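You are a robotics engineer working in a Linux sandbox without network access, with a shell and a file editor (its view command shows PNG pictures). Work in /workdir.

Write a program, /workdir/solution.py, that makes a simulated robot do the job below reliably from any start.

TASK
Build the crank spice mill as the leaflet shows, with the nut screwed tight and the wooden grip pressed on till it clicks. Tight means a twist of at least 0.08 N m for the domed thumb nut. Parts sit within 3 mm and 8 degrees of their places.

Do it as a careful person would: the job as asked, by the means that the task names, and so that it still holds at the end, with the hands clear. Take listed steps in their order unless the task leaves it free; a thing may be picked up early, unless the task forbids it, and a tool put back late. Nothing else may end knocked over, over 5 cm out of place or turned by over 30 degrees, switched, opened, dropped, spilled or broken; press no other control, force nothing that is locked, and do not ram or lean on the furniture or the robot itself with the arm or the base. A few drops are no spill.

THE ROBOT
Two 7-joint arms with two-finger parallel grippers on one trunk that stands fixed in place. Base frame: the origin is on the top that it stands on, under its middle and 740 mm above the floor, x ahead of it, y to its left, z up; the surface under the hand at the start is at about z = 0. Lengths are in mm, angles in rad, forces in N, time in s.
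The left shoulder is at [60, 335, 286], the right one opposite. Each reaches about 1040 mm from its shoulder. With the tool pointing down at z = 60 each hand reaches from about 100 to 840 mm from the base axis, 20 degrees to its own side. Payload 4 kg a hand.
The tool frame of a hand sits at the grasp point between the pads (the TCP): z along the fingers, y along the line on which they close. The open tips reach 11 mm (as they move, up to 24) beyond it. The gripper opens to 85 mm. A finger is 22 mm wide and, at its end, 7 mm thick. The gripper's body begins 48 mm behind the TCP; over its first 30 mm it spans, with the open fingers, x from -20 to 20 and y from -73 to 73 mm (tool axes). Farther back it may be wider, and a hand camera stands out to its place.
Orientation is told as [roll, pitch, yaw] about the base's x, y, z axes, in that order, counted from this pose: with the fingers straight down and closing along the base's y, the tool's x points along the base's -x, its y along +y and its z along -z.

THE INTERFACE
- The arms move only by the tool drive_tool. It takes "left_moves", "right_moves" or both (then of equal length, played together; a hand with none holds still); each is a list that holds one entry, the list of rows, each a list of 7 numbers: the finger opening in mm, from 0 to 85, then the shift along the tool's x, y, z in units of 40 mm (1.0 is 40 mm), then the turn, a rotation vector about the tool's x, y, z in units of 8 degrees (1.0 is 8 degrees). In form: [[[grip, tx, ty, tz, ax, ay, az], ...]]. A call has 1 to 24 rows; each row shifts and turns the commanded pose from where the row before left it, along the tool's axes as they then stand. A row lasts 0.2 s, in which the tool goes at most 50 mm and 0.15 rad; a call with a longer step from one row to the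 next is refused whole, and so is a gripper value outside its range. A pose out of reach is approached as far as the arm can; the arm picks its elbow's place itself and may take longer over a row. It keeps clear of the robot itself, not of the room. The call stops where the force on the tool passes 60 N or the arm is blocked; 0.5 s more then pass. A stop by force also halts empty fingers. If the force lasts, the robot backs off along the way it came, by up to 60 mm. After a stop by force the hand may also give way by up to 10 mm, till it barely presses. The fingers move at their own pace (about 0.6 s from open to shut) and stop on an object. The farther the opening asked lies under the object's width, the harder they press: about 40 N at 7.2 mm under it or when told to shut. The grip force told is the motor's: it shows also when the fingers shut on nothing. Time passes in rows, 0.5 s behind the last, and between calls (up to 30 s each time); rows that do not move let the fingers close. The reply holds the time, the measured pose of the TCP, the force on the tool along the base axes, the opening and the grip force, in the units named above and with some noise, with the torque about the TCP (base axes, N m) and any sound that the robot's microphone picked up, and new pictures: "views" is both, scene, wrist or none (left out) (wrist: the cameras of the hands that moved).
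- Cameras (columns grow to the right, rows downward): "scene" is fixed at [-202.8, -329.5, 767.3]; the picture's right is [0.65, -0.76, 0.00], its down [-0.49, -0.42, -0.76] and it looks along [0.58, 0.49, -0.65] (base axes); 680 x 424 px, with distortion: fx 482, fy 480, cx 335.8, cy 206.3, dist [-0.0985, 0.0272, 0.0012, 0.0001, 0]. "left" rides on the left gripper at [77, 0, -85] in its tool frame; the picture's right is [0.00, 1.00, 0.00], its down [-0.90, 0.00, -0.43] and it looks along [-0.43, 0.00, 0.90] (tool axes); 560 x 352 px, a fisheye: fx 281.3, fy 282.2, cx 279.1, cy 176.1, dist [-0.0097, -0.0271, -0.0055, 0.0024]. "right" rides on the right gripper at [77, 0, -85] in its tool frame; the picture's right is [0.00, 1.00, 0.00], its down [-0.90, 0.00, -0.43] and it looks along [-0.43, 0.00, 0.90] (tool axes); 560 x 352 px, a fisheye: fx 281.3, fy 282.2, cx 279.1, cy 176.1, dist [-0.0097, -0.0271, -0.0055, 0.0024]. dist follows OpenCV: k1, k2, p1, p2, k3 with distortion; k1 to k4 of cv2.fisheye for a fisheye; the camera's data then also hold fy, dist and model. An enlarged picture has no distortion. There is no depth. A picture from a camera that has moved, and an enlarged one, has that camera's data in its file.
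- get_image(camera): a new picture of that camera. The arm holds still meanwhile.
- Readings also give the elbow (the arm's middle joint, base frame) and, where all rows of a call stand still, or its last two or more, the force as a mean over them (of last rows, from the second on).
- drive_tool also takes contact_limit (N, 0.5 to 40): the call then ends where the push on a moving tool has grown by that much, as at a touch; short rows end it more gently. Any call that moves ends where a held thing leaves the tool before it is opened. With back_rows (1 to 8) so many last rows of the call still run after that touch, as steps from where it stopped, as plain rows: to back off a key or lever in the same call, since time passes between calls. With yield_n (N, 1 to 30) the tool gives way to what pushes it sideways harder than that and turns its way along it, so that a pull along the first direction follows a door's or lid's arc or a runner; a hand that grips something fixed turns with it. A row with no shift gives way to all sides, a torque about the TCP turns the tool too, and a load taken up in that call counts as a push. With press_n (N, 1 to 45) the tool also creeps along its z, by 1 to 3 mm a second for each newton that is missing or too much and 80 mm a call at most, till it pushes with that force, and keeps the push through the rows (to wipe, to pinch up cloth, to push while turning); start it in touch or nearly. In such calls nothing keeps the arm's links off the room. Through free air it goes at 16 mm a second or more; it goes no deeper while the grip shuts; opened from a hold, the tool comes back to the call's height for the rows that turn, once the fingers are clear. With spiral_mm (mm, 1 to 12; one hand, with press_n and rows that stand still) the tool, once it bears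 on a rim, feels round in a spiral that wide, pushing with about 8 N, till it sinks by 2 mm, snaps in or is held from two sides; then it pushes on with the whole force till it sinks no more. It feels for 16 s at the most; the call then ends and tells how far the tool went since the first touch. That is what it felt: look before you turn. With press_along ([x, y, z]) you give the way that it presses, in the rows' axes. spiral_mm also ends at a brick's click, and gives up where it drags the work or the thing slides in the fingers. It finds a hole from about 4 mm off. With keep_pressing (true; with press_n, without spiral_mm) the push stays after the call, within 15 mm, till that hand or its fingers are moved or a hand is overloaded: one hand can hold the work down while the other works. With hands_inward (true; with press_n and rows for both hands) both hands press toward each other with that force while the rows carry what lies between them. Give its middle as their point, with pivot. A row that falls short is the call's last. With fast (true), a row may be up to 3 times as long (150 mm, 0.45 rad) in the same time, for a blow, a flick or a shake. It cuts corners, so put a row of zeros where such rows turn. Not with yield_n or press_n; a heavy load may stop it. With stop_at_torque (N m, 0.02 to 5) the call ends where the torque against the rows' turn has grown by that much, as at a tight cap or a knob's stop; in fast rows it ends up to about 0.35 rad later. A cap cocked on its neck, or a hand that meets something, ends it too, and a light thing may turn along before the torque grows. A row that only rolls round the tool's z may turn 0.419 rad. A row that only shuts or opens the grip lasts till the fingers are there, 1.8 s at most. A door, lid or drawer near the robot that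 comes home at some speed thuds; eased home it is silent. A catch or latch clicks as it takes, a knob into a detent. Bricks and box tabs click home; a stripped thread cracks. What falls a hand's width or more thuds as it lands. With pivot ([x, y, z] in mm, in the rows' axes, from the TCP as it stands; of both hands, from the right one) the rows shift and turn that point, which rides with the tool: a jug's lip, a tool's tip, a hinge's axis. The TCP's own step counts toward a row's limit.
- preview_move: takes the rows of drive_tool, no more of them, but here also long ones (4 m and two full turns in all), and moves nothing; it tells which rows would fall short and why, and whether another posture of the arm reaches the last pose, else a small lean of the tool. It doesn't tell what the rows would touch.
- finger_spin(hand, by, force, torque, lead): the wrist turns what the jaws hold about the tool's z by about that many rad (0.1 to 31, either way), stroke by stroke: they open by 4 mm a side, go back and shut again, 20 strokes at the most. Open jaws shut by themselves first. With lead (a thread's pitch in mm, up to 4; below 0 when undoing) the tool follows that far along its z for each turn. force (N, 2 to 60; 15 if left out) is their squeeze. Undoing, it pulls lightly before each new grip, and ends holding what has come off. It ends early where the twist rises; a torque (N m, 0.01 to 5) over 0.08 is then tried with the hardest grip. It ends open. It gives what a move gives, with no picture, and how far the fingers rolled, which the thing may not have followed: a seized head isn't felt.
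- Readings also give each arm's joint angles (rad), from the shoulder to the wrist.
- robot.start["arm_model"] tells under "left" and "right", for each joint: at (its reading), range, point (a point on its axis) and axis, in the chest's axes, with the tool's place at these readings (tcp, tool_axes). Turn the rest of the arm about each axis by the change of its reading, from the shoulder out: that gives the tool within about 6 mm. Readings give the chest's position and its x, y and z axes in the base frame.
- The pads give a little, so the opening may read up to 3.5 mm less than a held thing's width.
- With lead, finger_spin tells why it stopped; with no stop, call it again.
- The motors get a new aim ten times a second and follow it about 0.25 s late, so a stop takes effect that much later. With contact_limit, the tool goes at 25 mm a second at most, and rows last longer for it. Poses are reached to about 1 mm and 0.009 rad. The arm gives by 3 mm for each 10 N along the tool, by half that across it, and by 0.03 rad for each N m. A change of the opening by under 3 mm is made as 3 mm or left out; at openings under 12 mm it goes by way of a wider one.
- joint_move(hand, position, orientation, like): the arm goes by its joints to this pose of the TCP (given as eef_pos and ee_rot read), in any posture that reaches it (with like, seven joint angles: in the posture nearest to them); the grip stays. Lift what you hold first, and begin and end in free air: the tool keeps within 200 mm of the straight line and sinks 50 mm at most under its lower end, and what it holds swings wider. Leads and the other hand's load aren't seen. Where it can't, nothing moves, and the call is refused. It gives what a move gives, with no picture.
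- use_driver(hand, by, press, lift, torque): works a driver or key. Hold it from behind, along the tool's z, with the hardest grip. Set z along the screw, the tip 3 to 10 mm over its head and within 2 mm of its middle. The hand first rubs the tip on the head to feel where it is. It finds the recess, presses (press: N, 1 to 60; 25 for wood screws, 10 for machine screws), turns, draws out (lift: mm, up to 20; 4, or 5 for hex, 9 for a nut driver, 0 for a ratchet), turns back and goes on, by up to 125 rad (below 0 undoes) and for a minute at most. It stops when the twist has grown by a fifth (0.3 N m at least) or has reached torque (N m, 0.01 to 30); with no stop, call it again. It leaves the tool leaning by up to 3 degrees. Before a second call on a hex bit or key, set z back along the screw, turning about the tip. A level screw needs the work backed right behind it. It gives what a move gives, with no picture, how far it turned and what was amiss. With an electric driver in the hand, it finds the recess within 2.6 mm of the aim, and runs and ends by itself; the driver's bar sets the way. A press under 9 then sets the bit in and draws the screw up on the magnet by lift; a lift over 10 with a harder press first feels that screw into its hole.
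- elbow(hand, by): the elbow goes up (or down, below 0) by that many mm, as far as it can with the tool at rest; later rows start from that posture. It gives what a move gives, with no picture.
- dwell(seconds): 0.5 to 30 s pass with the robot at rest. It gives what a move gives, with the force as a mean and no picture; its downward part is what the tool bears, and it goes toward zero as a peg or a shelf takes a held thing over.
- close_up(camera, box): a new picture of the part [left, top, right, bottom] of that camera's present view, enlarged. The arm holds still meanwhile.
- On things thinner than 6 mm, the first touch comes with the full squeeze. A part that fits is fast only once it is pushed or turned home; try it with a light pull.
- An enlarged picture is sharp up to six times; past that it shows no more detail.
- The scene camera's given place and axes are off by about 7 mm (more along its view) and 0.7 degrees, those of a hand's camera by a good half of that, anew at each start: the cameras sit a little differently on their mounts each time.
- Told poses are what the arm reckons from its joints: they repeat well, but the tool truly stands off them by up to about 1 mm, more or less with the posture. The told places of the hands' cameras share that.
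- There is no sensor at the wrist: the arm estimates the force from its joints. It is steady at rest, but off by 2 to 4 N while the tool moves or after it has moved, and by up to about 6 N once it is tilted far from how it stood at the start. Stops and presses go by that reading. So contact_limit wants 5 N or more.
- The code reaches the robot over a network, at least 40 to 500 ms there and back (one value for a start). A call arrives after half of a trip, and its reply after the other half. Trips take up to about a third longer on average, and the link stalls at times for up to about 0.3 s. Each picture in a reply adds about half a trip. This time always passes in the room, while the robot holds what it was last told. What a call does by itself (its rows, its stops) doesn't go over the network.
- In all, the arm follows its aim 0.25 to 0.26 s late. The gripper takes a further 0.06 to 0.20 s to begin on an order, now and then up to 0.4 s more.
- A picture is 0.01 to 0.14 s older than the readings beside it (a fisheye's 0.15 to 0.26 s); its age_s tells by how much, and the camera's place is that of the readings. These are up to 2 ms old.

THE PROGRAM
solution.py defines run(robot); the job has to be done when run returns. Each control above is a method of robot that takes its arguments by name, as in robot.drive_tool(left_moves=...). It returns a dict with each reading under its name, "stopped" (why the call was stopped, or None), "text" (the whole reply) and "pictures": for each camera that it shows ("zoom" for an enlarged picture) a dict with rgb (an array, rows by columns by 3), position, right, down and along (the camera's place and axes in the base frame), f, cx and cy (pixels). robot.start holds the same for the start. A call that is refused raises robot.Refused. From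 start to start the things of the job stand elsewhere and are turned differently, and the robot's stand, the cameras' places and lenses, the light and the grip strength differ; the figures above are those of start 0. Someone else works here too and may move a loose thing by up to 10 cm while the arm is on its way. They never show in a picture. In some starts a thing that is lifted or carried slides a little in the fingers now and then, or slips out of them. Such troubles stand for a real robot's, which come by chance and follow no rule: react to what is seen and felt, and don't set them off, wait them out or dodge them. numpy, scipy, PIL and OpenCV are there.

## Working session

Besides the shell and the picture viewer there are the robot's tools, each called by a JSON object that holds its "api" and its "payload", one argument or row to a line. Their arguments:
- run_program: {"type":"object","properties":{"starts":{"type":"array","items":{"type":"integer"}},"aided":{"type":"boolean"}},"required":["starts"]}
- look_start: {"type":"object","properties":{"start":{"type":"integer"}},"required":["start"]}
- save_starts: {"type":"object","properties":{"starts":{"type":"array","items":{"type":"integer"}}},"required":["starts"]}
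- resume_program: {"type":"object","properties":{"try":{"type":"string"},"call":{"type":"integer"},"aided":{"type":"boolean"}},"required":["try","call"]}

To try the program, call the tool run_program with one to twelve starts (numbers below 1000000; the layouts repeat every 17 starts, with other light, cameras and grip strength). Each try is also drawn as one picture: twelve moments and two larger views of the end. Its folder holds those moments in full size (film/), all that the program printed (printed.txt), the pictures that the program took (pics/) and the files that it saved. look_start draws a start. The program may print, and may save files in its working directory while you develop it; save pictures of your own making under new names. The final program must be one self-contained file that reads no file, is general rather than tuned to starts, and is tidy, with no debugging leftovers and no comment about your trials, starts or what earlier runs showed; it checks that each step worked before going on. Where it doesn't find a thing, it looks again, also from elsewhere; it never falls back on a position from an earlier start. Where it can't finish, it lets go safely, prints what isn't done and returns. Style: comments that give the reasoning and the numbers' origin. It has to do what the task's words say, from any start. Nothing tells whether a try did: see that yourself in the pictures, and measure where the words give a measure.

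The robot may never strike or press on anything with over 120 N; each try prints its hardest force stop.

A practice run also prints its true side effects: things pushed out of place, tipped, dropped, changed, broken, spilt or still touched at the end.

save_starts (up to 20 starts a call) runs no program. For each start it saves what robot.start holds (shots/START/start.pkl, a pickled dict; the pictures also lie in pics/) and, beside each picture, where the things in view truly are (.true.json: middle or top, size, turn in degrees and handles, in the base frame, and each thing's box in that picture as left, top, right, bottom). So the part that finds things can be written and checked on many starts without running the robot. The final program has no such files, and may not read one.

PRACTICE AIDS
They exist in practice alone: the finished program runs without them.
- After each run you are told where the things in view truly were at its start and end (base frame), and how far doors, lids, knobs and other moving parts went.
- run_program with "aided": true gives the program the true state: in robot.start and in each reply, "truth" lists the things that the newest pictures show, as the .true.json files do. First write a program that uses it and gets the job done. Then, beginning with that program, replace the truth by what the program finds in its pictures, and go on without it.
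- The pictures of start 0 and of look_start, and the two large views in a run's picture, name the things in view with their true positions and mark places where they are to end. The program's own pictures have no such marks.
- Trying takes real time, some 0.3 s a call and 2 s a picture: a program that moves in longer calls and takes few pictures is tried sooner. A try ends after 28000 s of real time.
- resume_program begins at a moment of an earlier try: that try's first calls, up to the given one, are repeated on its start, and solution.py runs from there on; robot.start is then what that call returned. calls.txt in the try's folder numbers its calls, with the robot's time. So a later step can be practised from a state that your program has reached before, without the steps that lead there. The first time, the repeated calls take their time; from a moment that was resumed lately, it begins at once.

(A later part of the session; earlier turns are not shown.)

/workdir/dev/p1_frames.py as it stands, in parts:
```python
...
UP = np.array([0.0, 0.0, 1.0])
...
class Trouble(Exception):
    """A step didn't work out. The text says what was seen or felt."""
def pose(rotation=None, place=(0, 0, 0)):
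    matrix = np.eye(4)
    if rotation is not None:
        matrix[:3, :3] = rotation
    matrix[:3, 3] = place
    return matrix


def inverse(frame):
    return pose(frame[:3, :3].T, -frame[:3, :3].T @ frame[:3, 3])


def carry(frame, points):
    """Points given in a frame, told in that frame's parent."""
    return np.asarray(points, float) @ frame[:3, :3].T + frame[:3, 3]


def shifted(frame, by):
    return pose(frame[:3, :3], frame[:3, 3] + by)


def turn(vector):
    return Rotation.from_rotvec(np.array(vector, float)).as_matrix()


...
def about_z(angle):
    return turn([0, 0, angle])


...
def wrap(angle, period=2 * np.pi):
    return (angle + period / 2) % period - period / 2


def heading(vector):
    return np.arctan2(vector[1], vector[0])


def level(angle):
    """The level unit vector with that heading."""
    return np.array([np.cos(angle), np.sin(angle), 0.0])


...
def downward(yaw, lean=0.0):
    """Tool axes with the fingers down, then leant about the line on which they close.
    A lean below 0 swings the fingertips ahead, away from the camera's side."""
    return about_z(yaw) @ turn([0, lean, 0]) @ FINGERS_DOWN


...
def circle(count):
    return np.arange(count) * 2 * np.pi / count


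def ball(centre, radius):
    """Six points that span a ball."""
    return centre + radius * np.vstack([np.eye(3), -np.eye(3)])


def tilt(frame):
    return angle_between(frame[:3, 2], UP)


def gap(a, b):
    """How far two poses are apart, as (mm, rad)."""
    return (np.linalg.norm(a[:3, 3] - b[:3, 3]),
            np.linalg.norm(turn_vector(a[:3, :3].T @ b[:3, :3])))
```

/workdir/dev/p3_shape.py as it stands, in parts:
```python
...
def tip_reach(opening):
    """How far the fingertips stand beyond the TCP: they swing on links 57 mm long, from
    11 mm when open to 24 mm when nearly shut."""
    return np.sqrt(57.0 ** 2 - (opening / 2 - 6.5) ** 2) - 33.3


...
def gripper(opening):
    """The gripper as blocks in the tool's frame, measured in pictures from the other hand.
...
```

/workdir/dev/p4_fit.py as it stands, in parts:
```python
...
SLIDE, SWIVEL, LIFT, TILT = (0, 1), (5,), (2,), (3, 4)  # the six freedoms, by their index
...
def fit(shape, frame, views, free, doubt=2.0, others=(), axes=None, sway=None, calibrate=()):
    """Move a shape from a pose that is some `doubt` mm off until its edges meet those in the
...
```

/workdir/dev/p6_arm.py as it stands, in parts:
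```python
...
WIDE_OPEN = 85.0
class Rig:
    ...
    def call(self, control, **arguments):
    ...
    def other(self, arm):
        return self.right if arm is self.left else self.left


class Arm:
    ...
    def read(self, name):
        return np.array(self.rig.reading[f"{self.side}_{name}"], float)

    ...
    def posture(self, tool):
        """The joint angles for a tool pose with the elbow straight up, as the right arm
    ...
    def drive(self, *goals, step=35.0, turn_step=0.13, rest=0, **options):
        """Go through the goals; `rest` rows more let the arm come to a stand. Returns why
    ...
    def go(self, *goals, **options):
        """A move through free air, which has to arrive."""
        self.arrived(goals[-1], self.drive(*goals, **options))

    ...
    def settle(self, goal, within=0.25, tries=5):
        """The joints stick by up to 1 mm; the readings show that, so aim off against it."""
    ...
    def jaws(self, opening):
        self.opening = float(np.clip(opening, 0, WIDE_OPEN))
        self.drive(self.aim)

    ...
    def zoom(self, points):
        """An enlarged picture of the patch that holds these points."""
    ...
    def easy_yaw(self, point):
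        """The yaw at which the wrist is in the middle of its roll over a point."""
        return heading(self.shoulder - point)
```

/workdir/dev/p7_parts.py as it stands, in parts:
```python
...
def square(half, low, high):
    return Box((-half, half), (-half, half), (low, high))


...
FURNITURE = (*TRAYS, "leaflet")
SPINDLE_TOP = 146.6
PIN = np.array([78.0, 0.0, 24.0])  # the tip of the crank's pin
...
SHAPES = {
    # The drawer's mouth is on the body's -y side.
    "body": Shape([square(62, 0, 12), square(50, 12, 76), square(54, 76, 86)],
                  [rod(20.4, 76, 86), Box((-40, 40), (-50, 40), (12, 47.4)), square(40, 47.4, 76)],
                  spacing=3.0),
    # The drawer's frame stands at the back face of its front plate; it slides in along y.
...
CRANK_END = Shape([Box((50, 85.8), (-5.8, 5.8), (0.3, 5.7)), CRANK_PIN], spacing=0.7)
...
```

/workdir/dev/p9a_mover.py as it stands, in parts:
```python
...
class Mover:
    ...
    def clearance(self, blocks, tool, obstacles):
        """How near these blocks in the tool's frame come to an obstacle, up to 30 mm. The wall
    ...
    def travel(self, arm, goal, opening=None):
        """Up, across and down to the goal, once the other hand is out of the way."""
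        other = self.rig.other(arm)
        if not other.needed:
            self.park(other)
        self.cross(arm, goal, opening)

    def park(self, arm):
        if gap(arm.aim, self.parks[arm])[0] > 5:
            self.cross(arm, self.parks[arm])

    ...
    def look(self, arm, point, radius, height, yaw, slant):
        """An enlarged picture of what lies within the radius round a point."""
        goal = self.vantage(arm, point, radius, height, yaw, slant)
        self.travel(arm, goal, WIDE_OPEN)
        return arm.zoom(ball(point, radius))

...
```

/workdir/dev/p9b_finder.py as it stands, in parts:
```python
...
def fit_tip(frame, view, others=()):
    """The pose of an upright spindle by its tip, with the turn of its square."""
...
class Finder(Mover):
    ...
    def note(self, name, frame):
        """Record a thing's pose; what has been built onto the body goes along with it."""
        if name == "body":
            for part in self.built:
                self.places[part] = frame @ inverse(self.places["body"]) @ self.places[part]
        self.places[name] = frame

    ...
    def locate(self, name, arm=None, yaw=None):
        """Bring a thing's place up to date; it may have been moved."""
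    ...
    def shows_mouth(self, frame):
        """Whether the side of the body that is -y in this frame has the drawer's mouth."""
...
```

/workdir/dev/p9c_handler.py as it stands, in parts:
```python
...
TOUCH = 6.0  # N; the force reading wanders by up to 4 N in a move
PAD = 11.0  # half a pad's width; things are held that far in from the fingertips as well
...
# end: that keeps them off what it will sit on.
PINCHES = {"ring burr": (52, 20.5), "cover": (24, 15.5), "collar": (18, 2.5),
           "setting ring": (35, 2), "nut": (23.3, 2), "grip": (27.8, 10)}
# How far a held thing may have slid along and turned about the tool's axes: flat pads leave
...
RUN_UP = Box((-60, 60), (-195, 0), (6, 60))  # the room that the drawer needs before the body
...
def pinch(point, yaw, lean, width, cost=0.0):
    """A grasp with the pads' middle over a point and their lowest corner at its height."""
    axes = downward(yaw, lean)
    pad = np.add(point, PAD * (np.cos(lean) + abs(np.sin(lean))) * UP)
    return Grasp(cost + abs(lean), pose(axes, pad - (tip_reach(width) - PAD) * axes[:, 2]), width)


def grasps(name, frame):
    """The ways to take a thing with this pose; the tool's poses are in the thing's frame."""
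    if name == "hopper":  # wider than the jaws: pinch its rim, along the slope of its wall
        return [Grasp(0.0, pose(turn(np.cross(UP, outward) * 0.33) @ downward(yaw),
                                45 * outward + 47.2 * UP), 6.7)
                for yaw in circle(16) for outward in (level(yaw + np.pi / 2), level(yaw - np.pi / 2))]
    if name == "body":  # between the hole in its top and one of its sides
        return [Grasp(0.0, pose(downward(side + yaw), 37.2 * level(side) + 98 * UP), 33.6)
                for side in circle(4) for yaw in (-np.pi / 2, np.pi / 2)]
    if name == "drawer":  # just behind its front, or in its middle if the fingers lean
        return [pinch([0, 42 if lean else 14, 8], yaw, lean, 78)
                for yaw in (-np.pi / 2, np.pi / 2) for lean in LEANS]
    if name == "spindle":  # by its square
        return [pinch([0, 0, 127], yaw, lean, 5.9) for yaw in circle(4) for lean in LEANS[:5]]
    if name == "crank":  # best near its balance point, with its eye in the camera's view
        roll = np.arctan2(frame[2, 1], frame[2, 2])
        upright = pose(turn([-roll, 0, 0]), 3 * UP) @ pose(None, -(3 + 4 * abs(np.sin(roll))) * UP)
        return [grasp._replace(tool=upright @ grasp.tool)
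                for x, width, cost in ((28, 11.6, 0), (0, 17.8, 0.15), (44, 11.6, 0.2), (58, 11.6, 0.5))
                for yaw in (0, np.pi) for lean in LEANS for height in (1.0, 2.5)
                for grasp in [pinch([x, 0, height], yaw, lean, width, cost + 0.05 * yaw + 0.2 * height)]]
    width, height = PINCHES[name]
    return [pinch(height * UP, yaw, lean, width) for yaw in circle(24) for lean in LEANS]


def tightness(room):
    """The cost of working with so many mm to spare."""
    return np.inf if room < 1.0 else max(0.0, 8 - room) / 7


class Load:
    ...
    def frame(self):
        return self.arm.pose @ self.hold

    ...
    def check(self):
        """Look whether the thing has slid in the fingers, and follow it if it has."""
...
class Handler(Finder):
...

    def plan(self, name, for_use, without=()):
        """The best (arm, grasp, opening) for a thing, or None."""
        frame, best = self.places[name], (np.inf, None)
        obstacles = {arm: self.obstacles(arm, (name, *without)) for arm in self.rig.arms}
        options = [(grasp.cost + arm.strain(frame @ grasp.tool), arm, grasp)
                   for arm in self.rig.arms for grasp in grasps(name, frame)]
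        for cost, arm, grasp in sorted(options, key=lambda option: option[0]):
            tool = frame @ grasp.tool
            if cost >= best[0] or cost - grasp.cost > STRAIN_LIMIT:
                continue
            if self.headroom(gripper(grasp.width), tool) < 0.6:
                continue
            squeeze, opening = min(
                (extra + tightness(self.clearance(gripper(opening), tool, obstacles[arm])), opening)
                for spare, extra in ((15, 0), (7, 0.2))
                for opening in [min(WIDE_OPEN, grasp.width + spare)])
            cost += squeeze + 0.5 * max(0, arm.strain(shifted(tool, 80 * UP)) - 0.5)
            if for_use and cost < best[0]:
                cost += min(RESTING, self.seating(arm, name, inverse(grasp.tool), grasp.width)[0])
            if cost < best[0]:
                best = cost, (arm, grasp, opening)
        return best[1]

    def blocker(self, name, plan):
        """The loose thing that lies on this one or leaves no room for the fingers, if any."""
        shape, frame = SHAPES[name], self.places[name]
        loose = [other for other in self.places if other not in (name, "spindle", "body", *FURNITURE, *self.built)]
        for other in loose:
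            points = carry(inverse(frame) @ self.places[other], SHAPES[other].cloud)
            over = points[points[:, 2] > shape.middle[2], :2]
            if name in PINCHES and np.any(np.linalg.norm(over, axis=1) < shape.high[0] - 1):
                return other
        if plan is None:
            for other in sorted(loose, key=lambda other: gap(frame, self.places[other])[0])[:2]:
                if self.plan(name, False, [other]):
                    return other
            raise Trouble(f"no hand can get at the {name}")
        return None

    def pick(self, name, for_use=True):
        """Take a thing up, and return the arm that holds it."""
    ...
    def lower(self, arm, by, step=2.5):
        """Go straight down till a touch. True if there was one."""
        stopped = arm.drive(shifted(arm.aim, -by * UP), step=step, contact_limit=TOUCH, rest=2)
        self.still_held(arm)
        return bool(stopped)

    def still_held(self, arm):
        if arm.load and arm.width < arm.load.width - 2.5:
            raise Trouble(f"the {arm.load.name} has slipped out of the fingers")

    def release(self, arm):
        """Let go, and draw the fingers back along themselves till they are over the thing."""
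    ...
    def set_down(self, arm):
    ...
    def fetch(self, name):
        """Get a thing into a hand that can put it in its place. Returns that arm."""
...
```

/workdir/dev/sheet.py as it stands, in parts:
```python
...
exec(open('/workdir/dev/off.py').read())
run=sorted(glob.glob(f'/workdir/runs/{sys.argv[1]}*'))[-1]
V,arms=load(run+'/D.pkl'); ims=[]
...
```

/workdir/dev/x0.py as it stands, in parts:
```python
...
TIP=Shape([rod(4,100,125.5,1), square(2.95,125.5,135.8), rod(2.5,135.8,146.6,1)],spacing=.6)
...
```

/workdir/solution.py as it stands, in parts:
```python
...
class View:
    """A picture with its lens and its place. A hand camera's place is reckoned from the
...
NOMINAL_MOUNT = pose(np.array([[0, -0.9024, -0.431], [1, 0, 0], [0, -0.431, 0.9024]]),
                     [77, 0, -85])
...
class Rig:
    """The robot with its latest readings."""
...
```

View /workdir/runs/019_start22/pics/000_scene.png

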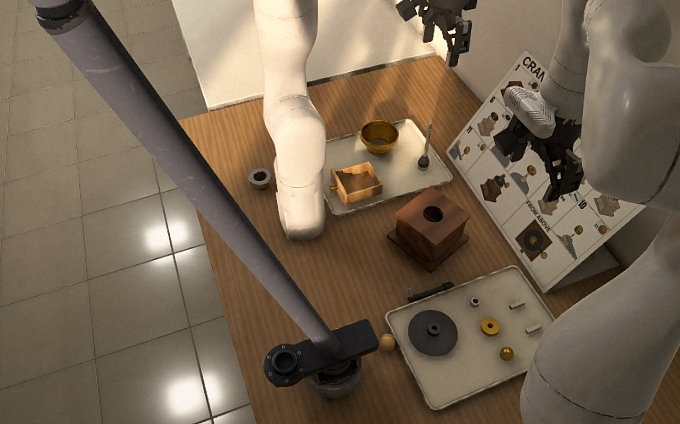

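```bash
cd /workdir/dev; python3 - <<'EOF'
def sub(f,a,b,n=1):
    s=open(f).read(); assert s.count(a)>=1,(f,a); open(f,'w').write(s.replace(a,b) if n==0 else s.replace(a,b,n))
sub('p9c_handler.py','''37.2 * level(side) + 98 * UP), 33.6)''','''35.6 * level(side) + 89 * UP), 34.5)''')
sub('p9c_handler.py','''    def plan(self, name, for_use''','''    def takers(self, name):
        """The arms that could put a thing in its place."""
        raise NotImplementedError

    def loose(self):
        """The things that may be moved out of the way; the spindle needs its socket."""
        return [name for name in self.places
                if name not in ("spindle", "body", *FURNITURE, *self.built)]

    def plan(self, name, for_use''')
sub('p9c_handler.py','''[other for other in self.places if other not in (name, "spindle", "body", *FURNITURE, *self.built)]''','''[other for other in self.loose() if other != name]''')
EOF
cat > p9d_builder.py <<'EOF'

# ======================================================================================
# Building the mill
# ======================================================================================

# The height of each part's foot on the mill, from the parts' sizes. The nut and the grip
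# rest that high before they are driven home.
SEATS = {"ring burr": 68.0, "spindle": 51.0, "hopper": 86.0, "cover": 130.0, "collar": 156.0,
         "setting ring": 168.0, "crank": 178.0, "nut": 192.3, "grip": 185.3}
# The height from which each part is let down: 4 mm over the first thing that it meets.
TIP_HEIGHT = SEATS["spindle"] + SPINDLE_TOP
ENTRIES = dict.fromkeys(SEATS, TIP_HEIGHT + 4) | {"ring burr": 90.0, "spindle": 103.0, "grip": 206.0}
TIGHT_NUT = 187.0  # the height of the nut's foot on the crank
# The drawer's way in the body's frame: before the mouth, 2 mm over its floor; as far in as
# the fingers beside it allow; and home.
DRAWER_WAY = [pose(None, place) for place in ((0, -142, 14), (0, -93, 14), (0, -50, 12))]
PLINTH_REACH = 88.0  # from the body's axis to a corner of its plinth
FACING = -np.pi / 2  # the body's yaw with its mouth toward the robot
THREAD_PITCH = 0.8  # of M5
NUT_TORQUE = 0.15  # N m; about twice what counts as tight
TRIES = 5  # for each step


class Builder(Handler):
    """The leaflet's steps."""

    @property
    def body(self):
        return self.places["body"]

    # ---------------------------------------------------------------- the body

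    def stand_body(self):
        """Stand the body with its mouth toward the robot, where the drawer has room."""
        self.locate("body")
        sides = sorted((self.body @ pose(about_z(yaw)) for yaw in circle(4)),
                       key=lambda frame: -frame[0, 1])
        # The side that faces the leaflet can't be seen; it is the one if no other is.
        self.places["body"] = next((side for side in sides[:3] if self.shows_mouth(side)), sides[3])
        self.site, in_the_way = self.choose_site()
        for name in in_the_way:
            self.set_down(self.pick(name, for_use=False))
        if self.site is not self.body:
            self.slide_body()
            self.locate("body")
            if not self.shows_mouth(self.body):
                raise Trouble("the body's mouth doesn't face the robot")
            if self.choose_site()[0] is not self.body:
                raise Trouble("the body didn't get to its site")

    def choose_site(self):
        """Where to build, and the loose things that lie in the way there. Both hands work
        best about 400 mm ahead of the robot."""
        clouds = {name: carry(frame, SHAPES[name].cloud) for name, frame in self.places.items()
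                  if name != "body"} | {"mast": MAST}
        loose = self.loose()

        def weigh(site, turning):
            rooms = {name: self.clearance([RUN_UP], site, cloud) for name, cloud in clouds.items()}
            for name, cloud in clouds.items() if turning else ():
                low = cloud[cloud[:, 2] < 90, :2] - site[:2, 3]
                rooms[name] = min(rooms[name], np.linalg.norm(low, axis=1).min() - PLINTH_REACH)
            in_the_way = [name for name in loose if rooms[name] < 3]
            room = min(room for name, room in rooms.items() if name not in in_the_way)
            return tightness(room - 3) + len(in_the_way), site, in_the_way

        x, y = self.body[:2, 3]
        if 320 < x < 460 and abs(wrap(heading(self.body[:3, 0]) - FACING)) < 0.35:
            cost, site, in_the_way = weigh(self.body, False)
            if cost < 1:
                return site, in_the_way
        best = np.inf, None, None
        options = itertools.product(range(330, 451, 10), y + np.arange(-80, 81, 8), (0, -0.2, 0.2))
        for cost, place, askew in sorted(
                (np.hypot(ahead - x, aside - y) / 150 + abs(ahead - 400) / 200 + abs(askew),
                 (ahead, aside, 0), askew) for ahead, aside, askew in options):
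            if cost < best[0]:
                extra, site, in_the_way = weigh(pose(about_z(FACING + askew), place), True)
                best = min(best, (cost + extra, site, in_the_way), key=lambda entry: entry[0])
        if best[1] is None:
            raise Trouble("there is no room to build")
        return best[1:]

    def slide_body(self):
        """Take the body by its top, slide it to its site and turn it there."""
        start, middle, best = self.body, self.site[:3, 3], (np.inf, None)
        short = wrap(heading(self.site[:3, 0]) - heading(start[:3, 0]))
        for arm, spin in itertools.product(self.rig.arms, (short, short - np.sign(short) * 2 * np.pi)):
            obstacles = self.obstacles(arm, ["body"])
            way = [start] + [pose(about_z(angle) @ start[:3, :3], middle)
                             for angle in np.linspace(0, spin, int(abs(spin) / 0.15) + 2)]
            for grasp in grasps("body", start):
                tools = [frame @ grasp.tool for frame in way]
                cost = max(map(arm.strain, tools)) + 0.15 * abs(spin)
                if cost < best[0]:
                    cost += tightness(min(self.clearance(gripper(54), tool, obstacles)
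                                          for tool in tools) - 5)
                    best = min(best, (cost, (arm, grasp, way)), key=lambda entry: entry[0])
        if best[1] is None:
            raise Trouble("no hand can turn the body")
        arm, grasp, way = best[1]
        self.grasp("body", arm, grasp, 54)
        try:
            arm.go(*(frame @ inverse(grasp.tool) @ inverse(grasp.tool @ arm.load.hold)
                     @ grasp.tool @ inverse(grasp.tool) for frame in way[1:]),
                   step=8, turn_step=0.08, rest=2)
        finally:
            self.release(arm)

    # ---------------------------------------------------------------- the hands' roles

    def takers(self, name):
        """The arms that reach over the finished mill; of these the first drives the nut."""
        top = self.site[:3, 3] + 240 * UP
        arms = [arm for arm in (self.rig.right, self.rig.left)
                if arm.strain(pose(downward(arm.easy_yaw(top)), top)) < 0.5]
        return arms[:1] if name == "nut" else arms

    def sideways(self, bearing, radius, height, roll=0.0):
        """A level hand that points at the mill's axis; unrolled, its camera is on top."""
        return pose(downward(bearing + np.pi, -np.pi / 2) @ about_z(roll),
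                    self.body[:3, 3] + radius * level(bearing) + height * UP)

    def crank_bearing(self):
        """Where the crank has to point for the hand that doesn't drive the nut to hold it."""
        helper = self.rig.other(self.takers("nut")[0])
        side = np.sign(helper.shoulder[1]) * np.pi / 2

        def cost(bearing):
            fork = max(helper.strain(self.sideways(bearing, radius, 177)) for radius in (88, 150))
            pliers = min(helper.strain(self.sideways(bearing, 89, 196, roll))
                         for roll in (-np.pi / 2, np.pi / 2))
            return max(fork, pliers) + 0.3 * abs(bearing - side)
        return min(side + np.arange(-0.3, 0.31, 0.1), key=cost)

    def seating(self, arm, name, hold, width):
        if name == "drawer":
            ways = [[self.body @ stop for stop in DRAWER_WAY[:2]]]
        else:
            if name == "nut" and (arm not in self.takers(name) or tilt(hold) < np.pi - 0.06):
                return np.inf, None
            place = carry(self.places["crank"], PIN) if name == "grip" else self.body[:3, 3]
            yaws = circle(24)
            if name == "spindle":  # so that its square suits the crank
                yaws = self.crank_bearing() + circle(4)
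            elif name == "crank":
                square_yaw = heading(self.places["spindle"][:3, 0])
                bearing = self.crank_bearing()
                yaws = [bearing + wrap(square_yaw - bearing, np.pi / 2)]
            ways = [[pose(about_z(yaw), [*place[:2], height])
                     for height in (ENTRIES[name] + 6, SEATS[name])] for yaw in yaws]
        obstacles, best = self.obstacles(arm, [name]), (np.inf, None)
        blocks = gripper(min(WIDE_OPEN, width + 11))
        options = []
        for way in ways:
            tools = [frame @ inverse(hold) for frame in way]
            options.append((max(map(arm.strain, tools)), abs(arm.posture(tools[0])[0][6]), tools, way))
        for strain, roll, tools, way in sorted(options, key=lambda option: option[:2]):
            cost = strain + 0.05 * roll
            if strain < STRAIN_LIMIT and cost < best[0]:
                cost += tightness(min(self.clearance(blocks, tool, obstacles) for tool in tools))
                best = min(best, (cost, way[-1]), key=lambda entry: entry[0])
        return best

    # ---------------------------------------------------------------- the drawer

    def slide_drawer_in(self):
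        self.site = self.body
        if "drawer" not in self.built:
            arm = self.fetch("drawer")
            load = arm.load
            self.travel(arm, self.body @ pose(None, [0, -10, 12]) @ DRAWER_WAY[0] @ inverse(load.hold))
            load.check()
            self.sight_body(arm)
            before, inside = (self.body @ stop @ inverse(load.hold) for stop in DRAWER_WAY[:2])
            arm.go(before, step=10, rest=1)
            arm.settle(before)
            if arm.drive(arm.aim @ inverse(before) @ inside, step=3, contact_limit=TOUCH, rest=1):
                self.still_held(arm)
                arm.go(before, step=5)
                raise Trouble("the drawer catches on the body's mouth")
            self.lower(arm, 1.5)
            self.release(arm)
            self.built.append("drawer")
        self.push_drawer_home()

    def push_drawer_home(self):
        """Push on the knob, 26 mm before the drawer's front, with the side of the shut fingers."""
        def finger(y, yaw):
            return self.body @ pose(downward(yaw), [0, y - 26 - PAD, 24 + tip_reach(0)])

        first, last = carry(inverse(self.body), self.places["drawer"][:3, 3])[1] - 12, -49.0
        arm, yaw = min(itertools.product(self.rig.arms, (-np.pi / 2, np.pi / 2)), key=lambda way: max(
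            way[0].strain(tool) + tightness(self.clearance(
                gripper(0), tool, self.obstacles(way[0], ["drawer"])))
            for tool in (finger(first, way[1]), finger(last, way[1]))))
        self.travel(arm, finger(first, yaw), 0)
        arm.settle(finger(first, yaw), within=0.5)
        if not arm.drive(finger(last, yaw), step=3, contact_limit=TOUCH + 4, rest=2):
            arm.settle(finger(last, yaw), within=0.4)
        arm.go(finger(last - 15, yaw), step=8)
        self.places["drawer"] = self.body @ DRAWER_WAY[2]
        self.locate("body")
        # The front plate's place along the way, seen from above and before it.
        view = self.look(arm, carry(self.body, [0, -58, 32]), 60, 200, heading(self.body[:3, 1]), 0.4)
        found = max((fit(SHAPES["drawer"], self.body @ pose(None, [0, -out, 0]) @ DRAWER_WAY[2], [view],
                         [1], 3.0, [(SHAPES["body"], self.body)], self.body[:3, :3])
                     for out in range(0, 49, 8)), key=lambda found: found.share)
        if found.share < SIGHTED:
            self.built.remove("drawer")
            del self.places["drawer"]
            raise Trouble("the drawer doesn't show in the body")
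        self.places["drawer"] = found.frame
        out = gap(found.frame, self.body @ DRAWER_WAY[2])[0]
        if out > 1.5:
            raise Trouble(f"the drawer still stands out by {out:.1f} mm")

    # ---------------------------------------------------------------- the stack

    def screens(self, arm, *without):
        """What may hide some of the mill from a hand's camera, as (shape, frame)."""
        parts = [(SHAPES[name], self.places[name]) for name in self.built if name not in without]
        return parts + [(arm.load.shape, arm.load.frame)] if arm.load else parts

    def sight_body(self, arm):
        """Measure the body with the camera that has just measured the held part."""
        view = arm.zoom(carry(self.body, square(54, 40, 86).corners))
        found = fit(SHAPES["body"], self.body, [view], SLIDE + SWIVEL, 2.0, self.screens(arm),
                    sway=(2, 2, 2, 0.03, 0.03, 0.03))
        if found.share < 0.7 * SIGHTED:
            raise Trouble("the body doesn't show where it stood")
        self.note("body", found.frame)

    def sight_entry(self, arm, seat):
        """Measure what the held part has to go onto. Returns the part's pose over that."""
        name = arm.load.name
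        if name in ("ring burr", "spindle", "hopper"):
            self.sight_body(arm)
            place = self.body[:3, 3]
        elif name == "grip":
            view = arm.zoom(ball(carry(self.places["crank"], PIN - 10 * UP), 25))
            found = fit(CRANK_END, self.places["crank"], [view], SLIDE, 2.5, self.screens(arm, "crank"))
            if found.share < SIGHTED:
                raise Trouble("the crank's pin doesn't show where it should")
            place = carry(found.frame, PIN)
        else:
            view = arm.zoom(ball(carry(self.places["spindle"], 134 * UP), 22))
            tip = fit_tip(self.places["spindle"], view, self.screens(arm, "spindle")).frame
            self.places["spindle"], place = tip, tip[:3, 3]
            if name == "crank":
                yaw = heading(seat[:3, 0])
                seat = pose(about_z(yaw + wrap(heading(tip[:3, 0]) - yaw, np.pi / 2)))
        return pose(seat[:3, :3], [*place[:2], ENTRIES[name]])

    def sink(self, arm, entry, height, step):
        """Lower the held part to a height, under a pose. Returns how far short it stopped."""
        for _ in range(2):  # the force reading's wander can pass for one touch, hardly for two
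            short = arm.load.frame[2, 3] - height
            if short < 0.6 or not self.lower(arm, short, step):
                break
        short = arm.load.frame[2, 3] - height
        if short < 1.5 and entry is not None:
            arm.settle(pose(entry[:3, :3], [*entry[:2, 3], height]) @ inverse(arm.load.hold))
        return short

    def put_on(self, name):
        """Bring a part to its seat. Returns the arm, which still holds it."""
        arm = self.fetch(name)
        load = arm.load
        seat = self.seating(arm, name, load.hold, load.width)[1]
        # First wait beyond the place, so that the camera sees that past the part.
        over = pose(seat[:3, :3], [*seat[:2, 3], ENTRIES[name] + 6]) @ inverse(load.hold)
        beyond = {"crank": 16, "hopper": 0, "spindle": 25}.get(name, load.shape.high[0] + 6)
        self.travel(arm, shifted(over, -beyond * level(heading(over[:3, 0]))))
        load.check()
        entry = self.sight_entry(arm, seat)
        arm.go(shifted(entry, 6 * UP) @ inverse(load.hold), entry @ inverse(load.hold), step=15, rest=1)
        arm.settle(entry @ inverse(load.hold))
        # The stops on the way, with the step down to each: the hand is set right again
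        # wherever a close fit begins.
        axis = pose(entry[:3, :3], self.body[:3, 3])
        stops = {"spindle": [(entry, 64, 3)], "hopper": [(entry, 101, 5)],
                 "cover": [(entry, 178, 1.5), (axis, 139, 3)], "collar": [(entry, 176, 1.5)],
                 "setting ring": [(entry, 176, 1.5)], "crank": [(entry, 189, 1.5)]}.get(name, [])
        for under, height, step in [*stops, (None, SEATS[name] - 1, 0.8 if name == "crank" else 1.2)]:
            if self.sink(arm, under, height, step) > (1.5 if under is not None else 3.0):
                short = load.frame[2, 3] - SEATS[name]
                arm.go(shifted(arm.aim, (ENTRIES[name] + 6 - load.frame[2, 3]) * UP), step=8)
                raise Trouble(f"the {name} catches {short:.1f} mm over its seat")
        return arm

    def stack(self, name):
        """Put a part on the mill and let go of it."""
        arm = self.put_on(name)
        self.release(arm)
        self.places[name] = pose(about_z(heading(self.places[name][:3, 0])),
                                 self.body[:3, 3] + SEATS[name] * UP)
        self.built.append(name)

    # ---------------------------------------------------------------- nut and grip

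    def sight_crank(self, arm):
        """Measure where the crank points and how it hangs. Returns its bearing."""
        crank = self.places["crank"]
        middle = carry(crank, [40, 0, 8])
        views = [self.look(arm, middle, 65, 165, arm.easy_yaw(middle) + roll, 0.45) for roll in (-0.7, 0.7)]
        starts = [pose(about_z(heading(crank[:3, 0]) + swing) @ turn([0, droop, 0]), crank[:3, 3])
                  for swing in (0, -0.1, 0.1) for droop in (0.02, 0.15)]
        found = max((fit(SHAPES["crank"], start, views, range(6), 3.0, self.screens(arm, "crank"),
                         sway=(3, 3, 3, 0.1, 0.1, 0.2)) for start in starts), key=lambda found: found.share)
        if found.share < SIGHTED:
            raise Trouble("the crank doesn't show on the spindle")
        if "grip" in self.built:
            self.places["grip"] = found.frame @ inverse(crank) @ self.places["grip"]
        self.places["crank"] = found.frame
        return heading(found.frame[:3, 0])

    def screw_nut_on(self):
        """One hand turns the nut, while the other's open fingers keep the crank from turning."""
        driver = self.takers("nut")[0]
        helper = self.rig.other(driver)
        bearing = self.sight_crank(driver)
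        if "nut" not in self.built:
            self.put_on("nut")
        else:
            self.take_nut(driver, 0.0)
        self.places["nut"], driver.load, driver.needed = driver.load.frame, None, True
        self.built += ["nut"] * ("nut" not in self.built)
        fork, away = (self.sideways(bearing, radius, 177) for radius in (88, 150))
        self.travel(helper, away, 40)
        helper.go(fork, step=10, rest=1)
        helper.settle(fork, within=0.5)
        helper.jaws(17)
        rolled, tight = 0.0, 0
        while tight < 2 and rolled < 70:  # 5.3 mm of thread take about 42 rad
            reply = self.rig.call("finger_spin", hand=driver.side, by=1.0 if tight else 12.0, force=15,
                                  torque=NUT_TORQUE, lead=THREAD_PITCH)
            rolled += reply["fingers rolled"]
            tight = tight + 1 if "torque" in (reply["stopped"] or "") else 0
            driver.aim, driver.opening = driver.pose, driver.width
            driver.settle(pose(downward(heading(-driver.aim[:3, 0])), [*self.body[:2, 3], driver.aim[2, 3]]),
                          within=0.5)
        driver.go(shifted(driver.aim, 35 * UP), step=10)
        driver.needed = False
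        helper.jaws(40)
        helper.go(away, step=10)
        self.places["nut"] = pose(None, self.body[:3, 3] + TIGHT_NUT * UP)
        if tight < 2:
            raise Trouble("the nut turns without getting tight")
        self.sight_crank(driver)

    def take_nut(self, arm, spin):
        """Grip the nut on the spindle from above, with room in the wrist for a turn."""
        width, height = PINCHES["nut"]
        self.places["nut"] = pose(None, self.places["nut"][:3, 3])
        yaw = arm.easy_yaw(self.body[:3, 3]) - spin / 2
        self.grasp("nut", arm, pinch(height * UP, yaw, 0.0, width), width + 15)

    def press_grip_on(self):
        """Set the grip on the pin. Pressing on it would bend the crank and tip the mill, so
        the helping hand then squeezes grip and crank together, like pliers."""
        self.rig.heard = ""
        if "grip" not in self.built:
            self.release(self.put_on("grip"))
            self.built.append("grip")
        helper = self.rig.other(self.takers("nut")[0])
        bearing = heading(self.places["grip"][:3, 3] - self.body[:3, 3])
        middle = self.places["grip"][2, 3] + (33 - 7) / 2  # from the crank's underside to the grip's top
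        roll = min((-np.pi / 2, np.pi / 2),
                   key=lambda roll: helper.strain(self.sideways(bearing, 89, middle, roll)))
        upright, away, pliers = (self.sideways(bearing, radius, middle, angle)
                                 for radius, angle in ((150, 0), (150, roll), (89, roll)))
        self.travel(helper, upright, 66)
        helper.go(away, rest=1)
        helper.settle(away, within=0.6)
        met = helper.drive(helper.aim @ inverse(away) @ pliers, step=5, contact_limit=TOUCH + 2, rest=1)
        if not met:
            helper.settle(pliers, within=0.6)
            helper.jaws(0)
            helper.drive(helper.aim, rest=5)
            helper.jaws(66)
        helper.go(away, step=10)
        helper.go(upright)
        if not self.rig.heard:
            raise Trouble("the grip didn't click")

    def point_crank(self):
        """Turn the crank by the nut, the way that tightens it, to where the leaflet shows it,
        and set the spindle in the middle of its play."""
        arm = self.takers("nut")[0]
        spin = wrap(heading(self.body[:3, 0]) - self.sight_crank(arm) + np.pi - 0.3) - np.pi + 0.3
        self.take_nut(arm, spin)
        held = arm.load.frame
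        way = [pose(about_z(angle), [*self.body[:2, 3], held[2, 3]]) @ inverse(arm.load.hold)
               for angle in np.linspace(0, spin, int(abs(spin) / 0.1) + 2)[1:]]
        arm.go(*way, rest=2)
        arm.settle(way[-1])
        for name in ("crank", "grip"):
            self.places[name] = arm.load.frame @ inverse(held) @ self.places[name]
        self.release(arm)
        off = wrap(self.sight_crank(arm) - heading(self.body[:3, 0]))
        if abs(off) > 0.06:
            raise Trouble(f"the crank points {np.degrees(off):.0f} degrees aside")

    # ---------------------------------------------------------------- the whole job

    def recover(self):
        """After trouble: note what was dropped, and draw both hands back from the work."""
        for arm in self.rig.arms:
            arm.needed = False
            if arm.load and arm.width < arm.load.width - 2.5:
                self.places[arm.load.name] = arm.load.home
                arm.load = None
            if arm.aim[2, 2] > -0.5:  # a level hand leaves the crank backward
                arm.jaws(66)
                arm.drive(arm.aim @ pose(None, [0, 0, -60]), step=10)
            elif arm.aim[2, 3] < 240:
                arm.drive(shifted(arm.aim, (250 - arm.aim[2, 3]) * UP), step=15)

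    def attempt(self, step):
        for _ in range(TRIES):
            try:
                step()
                return True
            except Trouble as trouble:
                print(f"trouble: {trouble}")
                self.recover()
        return False

    def build(self):
        """Returns the steps that aren't done."""
        steps = {"look over the bench": self.survey, "stand the body ready": self.stand_body,
                 "slide the drawer in": self.slide_drawer_in}
        for name in list(SEATS)[:-2]:
            steps[f"put the {name} on"] = functools.partial(self.stack, name)
        steps |= {"screw the nut tight": self.screw_nut_on, "press the grip on": self.press_grip_on,
                  "point the crank": self.point_crank}
        undone = list(steps)
        while undone and self.attempt(steps[undone[0]]):
            print(f"done: {undone.pop(0)}")
        return undone

    def finish(self):
        """Set down whatever is still held, and take the hands away."""
        for arm in self.rig.arms:
            if arm.load:
                self.attempt(lambda: arm.load and self.set_down(arm))
        for arm in self.parks:
            self.attempt(lambda: self.park(arm))


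def run(robot):
    builder = Builder(robot)
    undone = builder.build()
    builder.finish()
    print("not done: " + "; ".join(undone) if undone else "the mill is built")
EOF
python3 - <<'EOF'
def sub(f,a,b,n=1):
    s=open(f).read(); assert s.count(a)>=1,(f,a); open(f,'w').write(s.replace(a,b) if n==0 else s.replace(a,b,n))
sub('/workdir/dev/p9d_builder.py','''            arm.go(*(frame @ inverse(grasp.tool) @ inverse(grasp.tool @ arm.load.hold)
                     @ grasp.tool @ inverse(grasp.tool) for frame in way[1:]),
                   step=8, turn_step=0.08, rest=2)
''','''            arm.go(*(frame @ inverse(arm.load.hold) for frame in way[1:]), step=8, turn_step=0.08, rest=2)
''')
EOF
cat /tmp/t6.out | cut -c1-330
```

```text
17 22s burr tr 0.45/0.35 | crank t 0.52/0.00 | drawer 0.61/0.25 | hopper 0.43/0.25 | cover 0.65/0.19 | spindle 0.52/0.20 | ring bu 0.65/0.23 | crank 0.47/0.32 tilt 24/23 13s | setting 0.64/0.24 | nut 0.47/0.27 | grip 0.56/0.26 | collar 0.52/0.26
18 23s burr tr 0.45/0.28 | crank t 0.49/0.00 | drawer 0.55/0.19 | hopper 0.34/0.21 | cover 0.54/0.23 | spindle 0.42/0.24 | ring bu 0.49/0.22 | crank 0.52/0.22 tilt 1/6 13s | setting 0.53/0.28 | nut 0.41/0.26 | grip 0.44/0.24 | collar 0.72/0.72 OFF 400 0
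19 22s burr tr 0.51/0.39 | crank t 0.49/0.22 | drawer 0.62/0.25 | hopper 0.39/0.26 | cover 0.70/0.21 | spindle 0.50/0.24 | ring bu 0.67/0.21 | crank 0.53/0.30 tilt 2/0 13s | setting 0.66/0.16 | nut 0.55/0.23 | grip 0.51/0.24 | collar 0.48/0.41
```

```bash
cd /workdir/dev; mv x0.py exp.py old/ 2>/dev/null; cat > dbg.py <<'EOF'

# ---- development hooks (not part of the final file)
import pickle, traceback, time as _time, base64
np.set_printoptions(suppress=True, precision=2, linewidth=200)
RESUME = None
#RESUME#
_S = dict(calls=0, views=[], fits={}, tag='', b=None, t0=_time.time())
_NAMES = {id(s): n for n, s in SHAPES.items()} | {id(TIP): 'TIP', id(CRANK_END): 'CRANK_END'}
def desc(F): return f"{np.round(F[:3,3],1)}{np.round(np.degrees(Rotation.from_matrix(F[:3,:3]).as_euler('xyz')),1)}"
def log(*a): print(f"[{_S['calls']} v{len(_S['views'])} {_S['b'].rig.reading['time']:.0f}s]", *a)
def hook(cls, name, after=None, before=None):
    old = getattr(cls, name)
    def new(self, *a, **k):
        tag = _S['tag']; _S['tag'] = name
        if before: before(self, *a, **k)
        try: r = old(self, *a, **k)
        finally: _S['tag'] = tag
        if after: after(r, self, *a, **k)
        return r
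    setattr(cls, name, new)
_call = Rig.call
def call(self, control, **k):
    _S['calls'] += 1
    r = _call(self, control, **k)
    if 'heard' in r['text']: log('HEARD', [l for l in r['text'].splitlines() if 'heard' in l])
    if r['stopped'] and 'changed by as much' not in r['stopped']: log('STOP', control, r['stopped'][:200])
    if control == 'finger_spin': a = getattr(self, k['hand']); log('spin', r['fingers rolled'], desc(a.pose), a.width, r[k['hand'] + '_wrist_torque'])
    return r
Rig.call = call
_vinit = View.__init__
def vinit(self, picture, arm=None):
    _vinit(self, picture, arm); self.call = _S['calls']; self.tag = _S['tag']
View.__init__ = vinit
def _keep(v):
    v.no = len(_S['views'])
    _S['views'].append(dict(tag=v.tag, call=v.call, png=cv2.imencode('.png', v.rgb, [cv2.IMWRITE_PNG_COMPRESSION, 1])[1].tobytes(), focal=v.focal, centre=v.centre, lens=v.lens, dist=v.dist, told=v.told,
                            side=v.arm.side if v.arm else None, tool=v.tool, opening=v.opening, mount=v.arm.mount.copy() if v.arm else None, places=dict(_S['b'].places)))
    return v
for _n in ('snap', 'zoom'):
    def _mk(old): return lambda self, *a: (lambda v: v if hasattr(v, 'no') else _keep(v))(old(self, *a))
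    setattr(Arm, _n, _mk(getattr(Arm, _n)))
_fit = fit
def fit(shape, frame, views, free, doubt=2.0, others=(), *a, **k):
    f = _fit(shape, frame, views, free, doubt, others, *a, **k); _S['last'] = f
    for v in views:
        if hasattr(v, 'no') and v.lens is None and f.share >= _S['fits'].get(v.no, dict(share=-1))['share']:
            _S['fits'][v.no] = dict(share=f.share, shares=f.shares, name=_NAMES.get(id(shape)), start=frame, frame=f.frame, others=[(_NAMES.get(id(s)), p) for s, p in others])
    return f
def best(): f = _S['fits'].get(len(_S['views']) - 1); return f"{np.round(f['shares'],2)} {desc(f['frame'])}" if f else ''
def J(a): return np.round(a.read('joint angles') * a.mirror, 1)
hook(Finder, 'survey', lambda r, s: [log('  ', n, desc(F)) for n, F in s.places.items()] + [log('mount', a.side, desc(inverse(NOMINAL_MOUNT) @ a.mount)) for a in s.rig.arms])
hook(Finder, 'inspect', lambda r, s, arm, name, frame, yaw: log('inspect', arm.side, name, r, best()))
hook(Finder, 'overlook'); hook(Finder, 'seek', before=lambda s, n, near=None: log('seek', n))
hook(Finder, 'shows_mouth', lambda r, s, f: log('mouth', r, desc(f)))
hook(Builder, 'choose_site', lambda r, s: log('site', desc(r[0]), r[1]))
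hook(Handler, 'grasp', lambda r, s, name, arm, g, o: log('held', name, 'w', arm.width, best(), 'J', J(arm)), lambda s, name, arm, g, o: log('grasp', name, arm.side, 'cost', round(g.cost, 2), desc(s.places[name] @ g.tool), 'open', o, 'strain', round(arm.strain(s.places[name] @ g.tool), 2)))
def _pre(s): _S['hold'] = s.hold
hook(Load, 'check', lambda r, s: log('check', s.name, np.round(_S['fits'][len(_S['views']) - 1]['share'], 2), 'SLID ' + desc(inverse(_S['hold']) @ s.hold) if s.hold is not _S['hold'] else ''), _pre)
hook(Handler, 'lower', lambda r, s, arm, *a, **k: log('lower', r, desc(arm.load.frame), 'F', arm.read('force')))
hook(Handler, 'release', before=lambda s, arm: log('release', arm.load.name, desc(arm.load.frame)))
hook(Builder, 'sight_entry', lambda r, s, *a: log('entry', best()))
hook(Builder, 'sight_body'); hook(Builder, 'sight_crank', lambda r, s, *a: log('crank', best()))
hook(Builder, 'push_drawer_home', lambda r, s: log('drawer', best()))
hook(Arm, 'jaws', lambda r, s, o: o == 0 and _S['tag'] == 'press_grip_on' and log('pliers', s.width, s.read('force'), desc(s.pose)))
hook(Builder, 'press_grip_on')
def _rec(s):
    log('   at', ' < '.join(f'{f.name}' for f in traceback.extract_tb(__import__('sys').exc_info()[2])[::-1] if f.name != 'new'), [(a.side, desc(a.pose), a.width) for a in s.rig.arms])
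hook(Builder, 'recover', before=_rec)
def _snap(s, step):
    k = _S['step'] = _S.get('step', -1) + 1
    log('STEP', k, f"real {_time.time() - _S['t0']:.0f}s")
    if not any(a.load for a in s.rig.arms):
        pickle.dump(dict(step=k, call=_S['calls'], places=s.places, built=s.built, site=getattr(s, 'site', None), arms={a.side: dict(mount=a.mount, aim=a.aim, opening=a.opening, park=s.parks.get(a)) for a in s.rig.arms}), open(f'state{k}.pkl', 'wb'))
hook(Builder, 'attempt', before=_snap)
_init = Builder.__init__
def init(self, robot):
    if RESUME:
        robot.start['arm_model'] = {s: dict(point=[[60, 335 * k, 0]], axis=[[0, 0, -k]]) for s, k in (('left', 1), ('right', -1))}
        robot.start['pictures'] = {s: robot.get_image(camera=s)['pictures'][s] for s in ('left', 'right')}
    _init(self, robot); _S['b'] = self
    if RESUME:
        st = pickle.loads(base64.b64decode(RESUME)); _S['calls'] = st['call'] + 2; _S['skip'] = st['step']
        self.places.update(st['places']); self.built = st['built']; self.site = st['site']
        for a in self.rig.arms:
            d = st['arms'][a.side]; a.mount, a.aim, a.opening = d['mount'], d['aim'], d['opening']; self.parks[a] = d['park']
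        old = self.attempt
        def attempt(step):
            if _S['skip'] > 0: _S['skip'] -= 1; _S['step'] = _S.get('step', -1) + 1; return True
            return old(step)
        self.attempt = attempt
Builder.__init__ = init
_run = run
def run(robot):
    try: _run(robot)
    except Exception: traceback.print_exc(file=__import__('sys').stdout)
    finally: pickle.dump(_S['views'], open('D.pkl', 'wb')); pickle.dump(_S['fits'], open('F.pkl', 'wb'))
EOF
cat > mk.sh <<'EOF'
# sh dev/mk.sh [run step]: debug build, optionally resuming a run at a step;  sh dev/mk.sh final
cd /workdir
if [ "$1" = final ]; then cat dev/p[0-9]*_*.py > solution.py; else cat dev/p[0-9]*_*.py dev/dbg.py > solution.py; fi
if [ -n "$2" ]; then python3 - "$1" "$2" <<'PY'
import sys,glob,base64,pickle
d=sorted(glob.glob(f'/workdir/runs/{sys.argv[1]}*'))[-1]; b=open(f'{d}/state{sys.argv[2]}.pkl','rb').read()
s=open('solution.py').read().replace('#RESUME#','RESUME = %r'%base64.b64encode(b)); open('solution.py','w').write(s)
print(d.split('/')[-1],'call',pickle.loads(b)['call'])
PY
fi
python3 -m pyflakes solution.py 2>/dev/null | grep -v redefinition; python3 -c "exec(open('solution.py').read())"
EOF
sh mk.sh; cat /tmp/t6.out | cut -c1-330 | tail -n +4
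```

```text
20 23s burr tr 0.51/0.37 | crank t 0.53/0.00 | drawer 0.59/0.19 | hopper 0.46/0.26 | cover 0.69/0.24 | spindle 0.50/0.20 | ring bu 0.60/0.27 | crank 0.62/0.25 tilt 2/0 12s | setting 0.61/0.22 | nut 0.53/0.26 | grip 0.40/0.27 | collar 0.56/0.30
```

{"api": "run_program", "payload": {
  "starts": [0]
}}

```text
start 0: the program ran to its end; ended at 355 s after 168 calls; force stops 0; side effects: none; picture: runs/022_start0/film.png
truly, at the start (base frame, mm): mill body middle [433.0, 171.0, 43.0], turned -81.0 degrees; grounds drawer middle [266.0, 397.0, 24.0], turned -94.0 degrees; ring burr middle [274.0, 537.0, 19.0], turned 164.0 degrees; burr spindle middle [445.0, 384.0, 78.0], turned -94.0 degrees; brass hopper middle [383.0, 489.0, 29.0], turned -94.0 degrees; hopper cover middle [260.0, 6.0, 17.0], turned -94.0 degrees; spacer collar middle [367.0, 25.0, 10.0], turned -94.0 degrees; setting ring middle [363.0, -30.0, 9.0], turned -94.0 degrees; crank arm middle [490.0, -120.0, 22.0], turned -68.0 degrees; domed thumb nut middle [360.0, -88.0, 14.0], turned -94.0 degrees; crank grip middle [226.0, -95.0, 21.0], turned -46.0 degrees; crank tray middle [338.0, -29.0, 7.0], turned -94.0 degrees; burr tray middle [349.0, 441.0, 8.0], turned -94.0 degrees; leaflet middle [624.0, 164.0, 133.0], turned -90.0 degrees
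truly, at the end (base frame, mm): mill body middle [419.0, 172.0, 43.0], turned -90.0 degrees; grounds drawer middle [240.0, 172.0, 20.0], turned 60.0 degrees; ring burr middle [274.0, 537.0, 19.0], turned 164.0 degrees; burr spindle middle [445.0, 384.0, 78.0], turned -94.0 degrees; brass hopper middle [383.0, 489.0, 29.0], turned -94.0 degrees; hopper cover middle [260.0, 6.0, 17.0], turned -94.0 degrees; spacer collar middle [367.0, 25.0, 10.0], turned -94.0 degrees; setting ring middle [363.0, -30.0, 9.0], turned -94.0 degrees; crank arm middle [490.0, -120.0, 22.0], turned -68.0 degrees; domed thumb nut middle [360.0, -88.0, 14.0], turned -94.0 degrees; crank grip middle [226.0, -95.0, 21.0], turned -46.0 degrees; burr tray middle [349.0, 441.0, 8.0], turned -94.0 degrees; crank tray middle [338.0, -29.0, 7.0], turned -94.0 degrees
] held drawer w 78.1 [0.56] [236.1 398.9   4.4][ -0.1   0.1 -94.4] J [ 0.1  0.6 -0.1  2.3 -0.   0.5 -0.3]
[65 v45 241s] check drawer 0.55 
[67 v45 246s] lower True [269.7 202.6   0.2][  -0.1   -0.2 -179.7] F [-0.3 -3.8  1.7]
[67 v45 246s] release drawer [269.7 202.6   0.2][  -0.1   -0.2 -179.7]
[73 v47 267s] inspect right drawer True [0.76 0.58] [269.6 202.6   0. ][  -0.1   -0.2 -179.6]
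[73 v47 267s] grasp drawer right cost 0.0 [269.8 188.6  21.5][-179.8   -0.1   90.4] open 85.0 strain 0.0
[87 v49 287s] held drawer w 78.1 [0.6] [270.3 202.   -1. ][   1.     0.1 -179.6] J [ 1.1  0.9 -0.2  1.4  0.2  0.8  0.3]
[90 v50 297s] check drawer 0.63 SLID [0.1 0.2 0.1][ 0.9 -0.1 -0.2]
trouble: the body doesn't show where it stood
[90 v51 297s]    at sight_body < slide_drawer_in < attempt [('left', '[400.3 656.8 250.1][-179.9   -0.2   43.9]', 85.1), ('right', '[278.7 171.   46.6][-180.     0.2 -179.8]', 78.1)]
[92 v52 304s] check drawer 0.65 
trouble: the body doesn't show where it stood
[92 v53 304s]    at sight_body < slide_drawer_in < attempt [('left', '[400.3 656.9 250.2][-179.9   -0.2   43.9]', 85.1), ('right', '[278.6 170.7  45.6][-180.    -0.6 -179.3]', 78.1)]
[94 v54 311s] check drawer 0.65 
trouble: the body doesn't show where it stood
[94 v55 311s]    at sight_body < slide_drawer_in < attempt [('left', '[400.4 656.8 250.2][-179.9   -0.2   43.9]', 85.1), ('right', '[279.3 171.2  45. ][-180.    -0.6 -179.3]', 78.1)]
[96 v56 318s] check drawer 0.63 
trouble: the body doesn't show where it stood
[96 v57 318s]    at sight_body < slide_drawer_in < attempt [('left', '[400.4 656.8 250.2][-179.9   -0.2   43.9]', 85.1), ('right', '[279.3 170.8  45.1][-180.    -0.6 -179.3]', 78.1)]
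[98 v58 325s] check drawer 0.63 SLID [ 0.1 -0.2  0.1][-0.5 -0.1  0. ]
trouble: the body doesn't show where it stood
[98 v59 325s]    at sight_body < slide_drawer_in < attempt [('left', '[400.4 656.9 250.2][-179.9   -0.2   43.9]', 85.1), ('right', '[279.4 170.8  44.7][ 179.9   -0.5 -179.3]', 78.1)]
[99 v59 329s] STEP 3 real 364s
[102 v60 341s] check drawer 0.73 
[104 v60 345s] lower True [265.7 157.1   0.7][-0.1 -0.3 59.9] F [ 1.1 -1.6 -0.1]
[104 v60 345s] release drawer [265.7 157.1   0.7][-0.1 -0.3 59.9]
[106 v60 349s] STEP 4 real 393s
[106 v60 349s] STEP 5 real 393s
not done: slide the drawer in; put the ring burr on; put the spindle on; put the hopper on; put the cover on; put the collar on; put the setting ring on; put the crank on; screw the nut tight; press the grip on; point the crank
```

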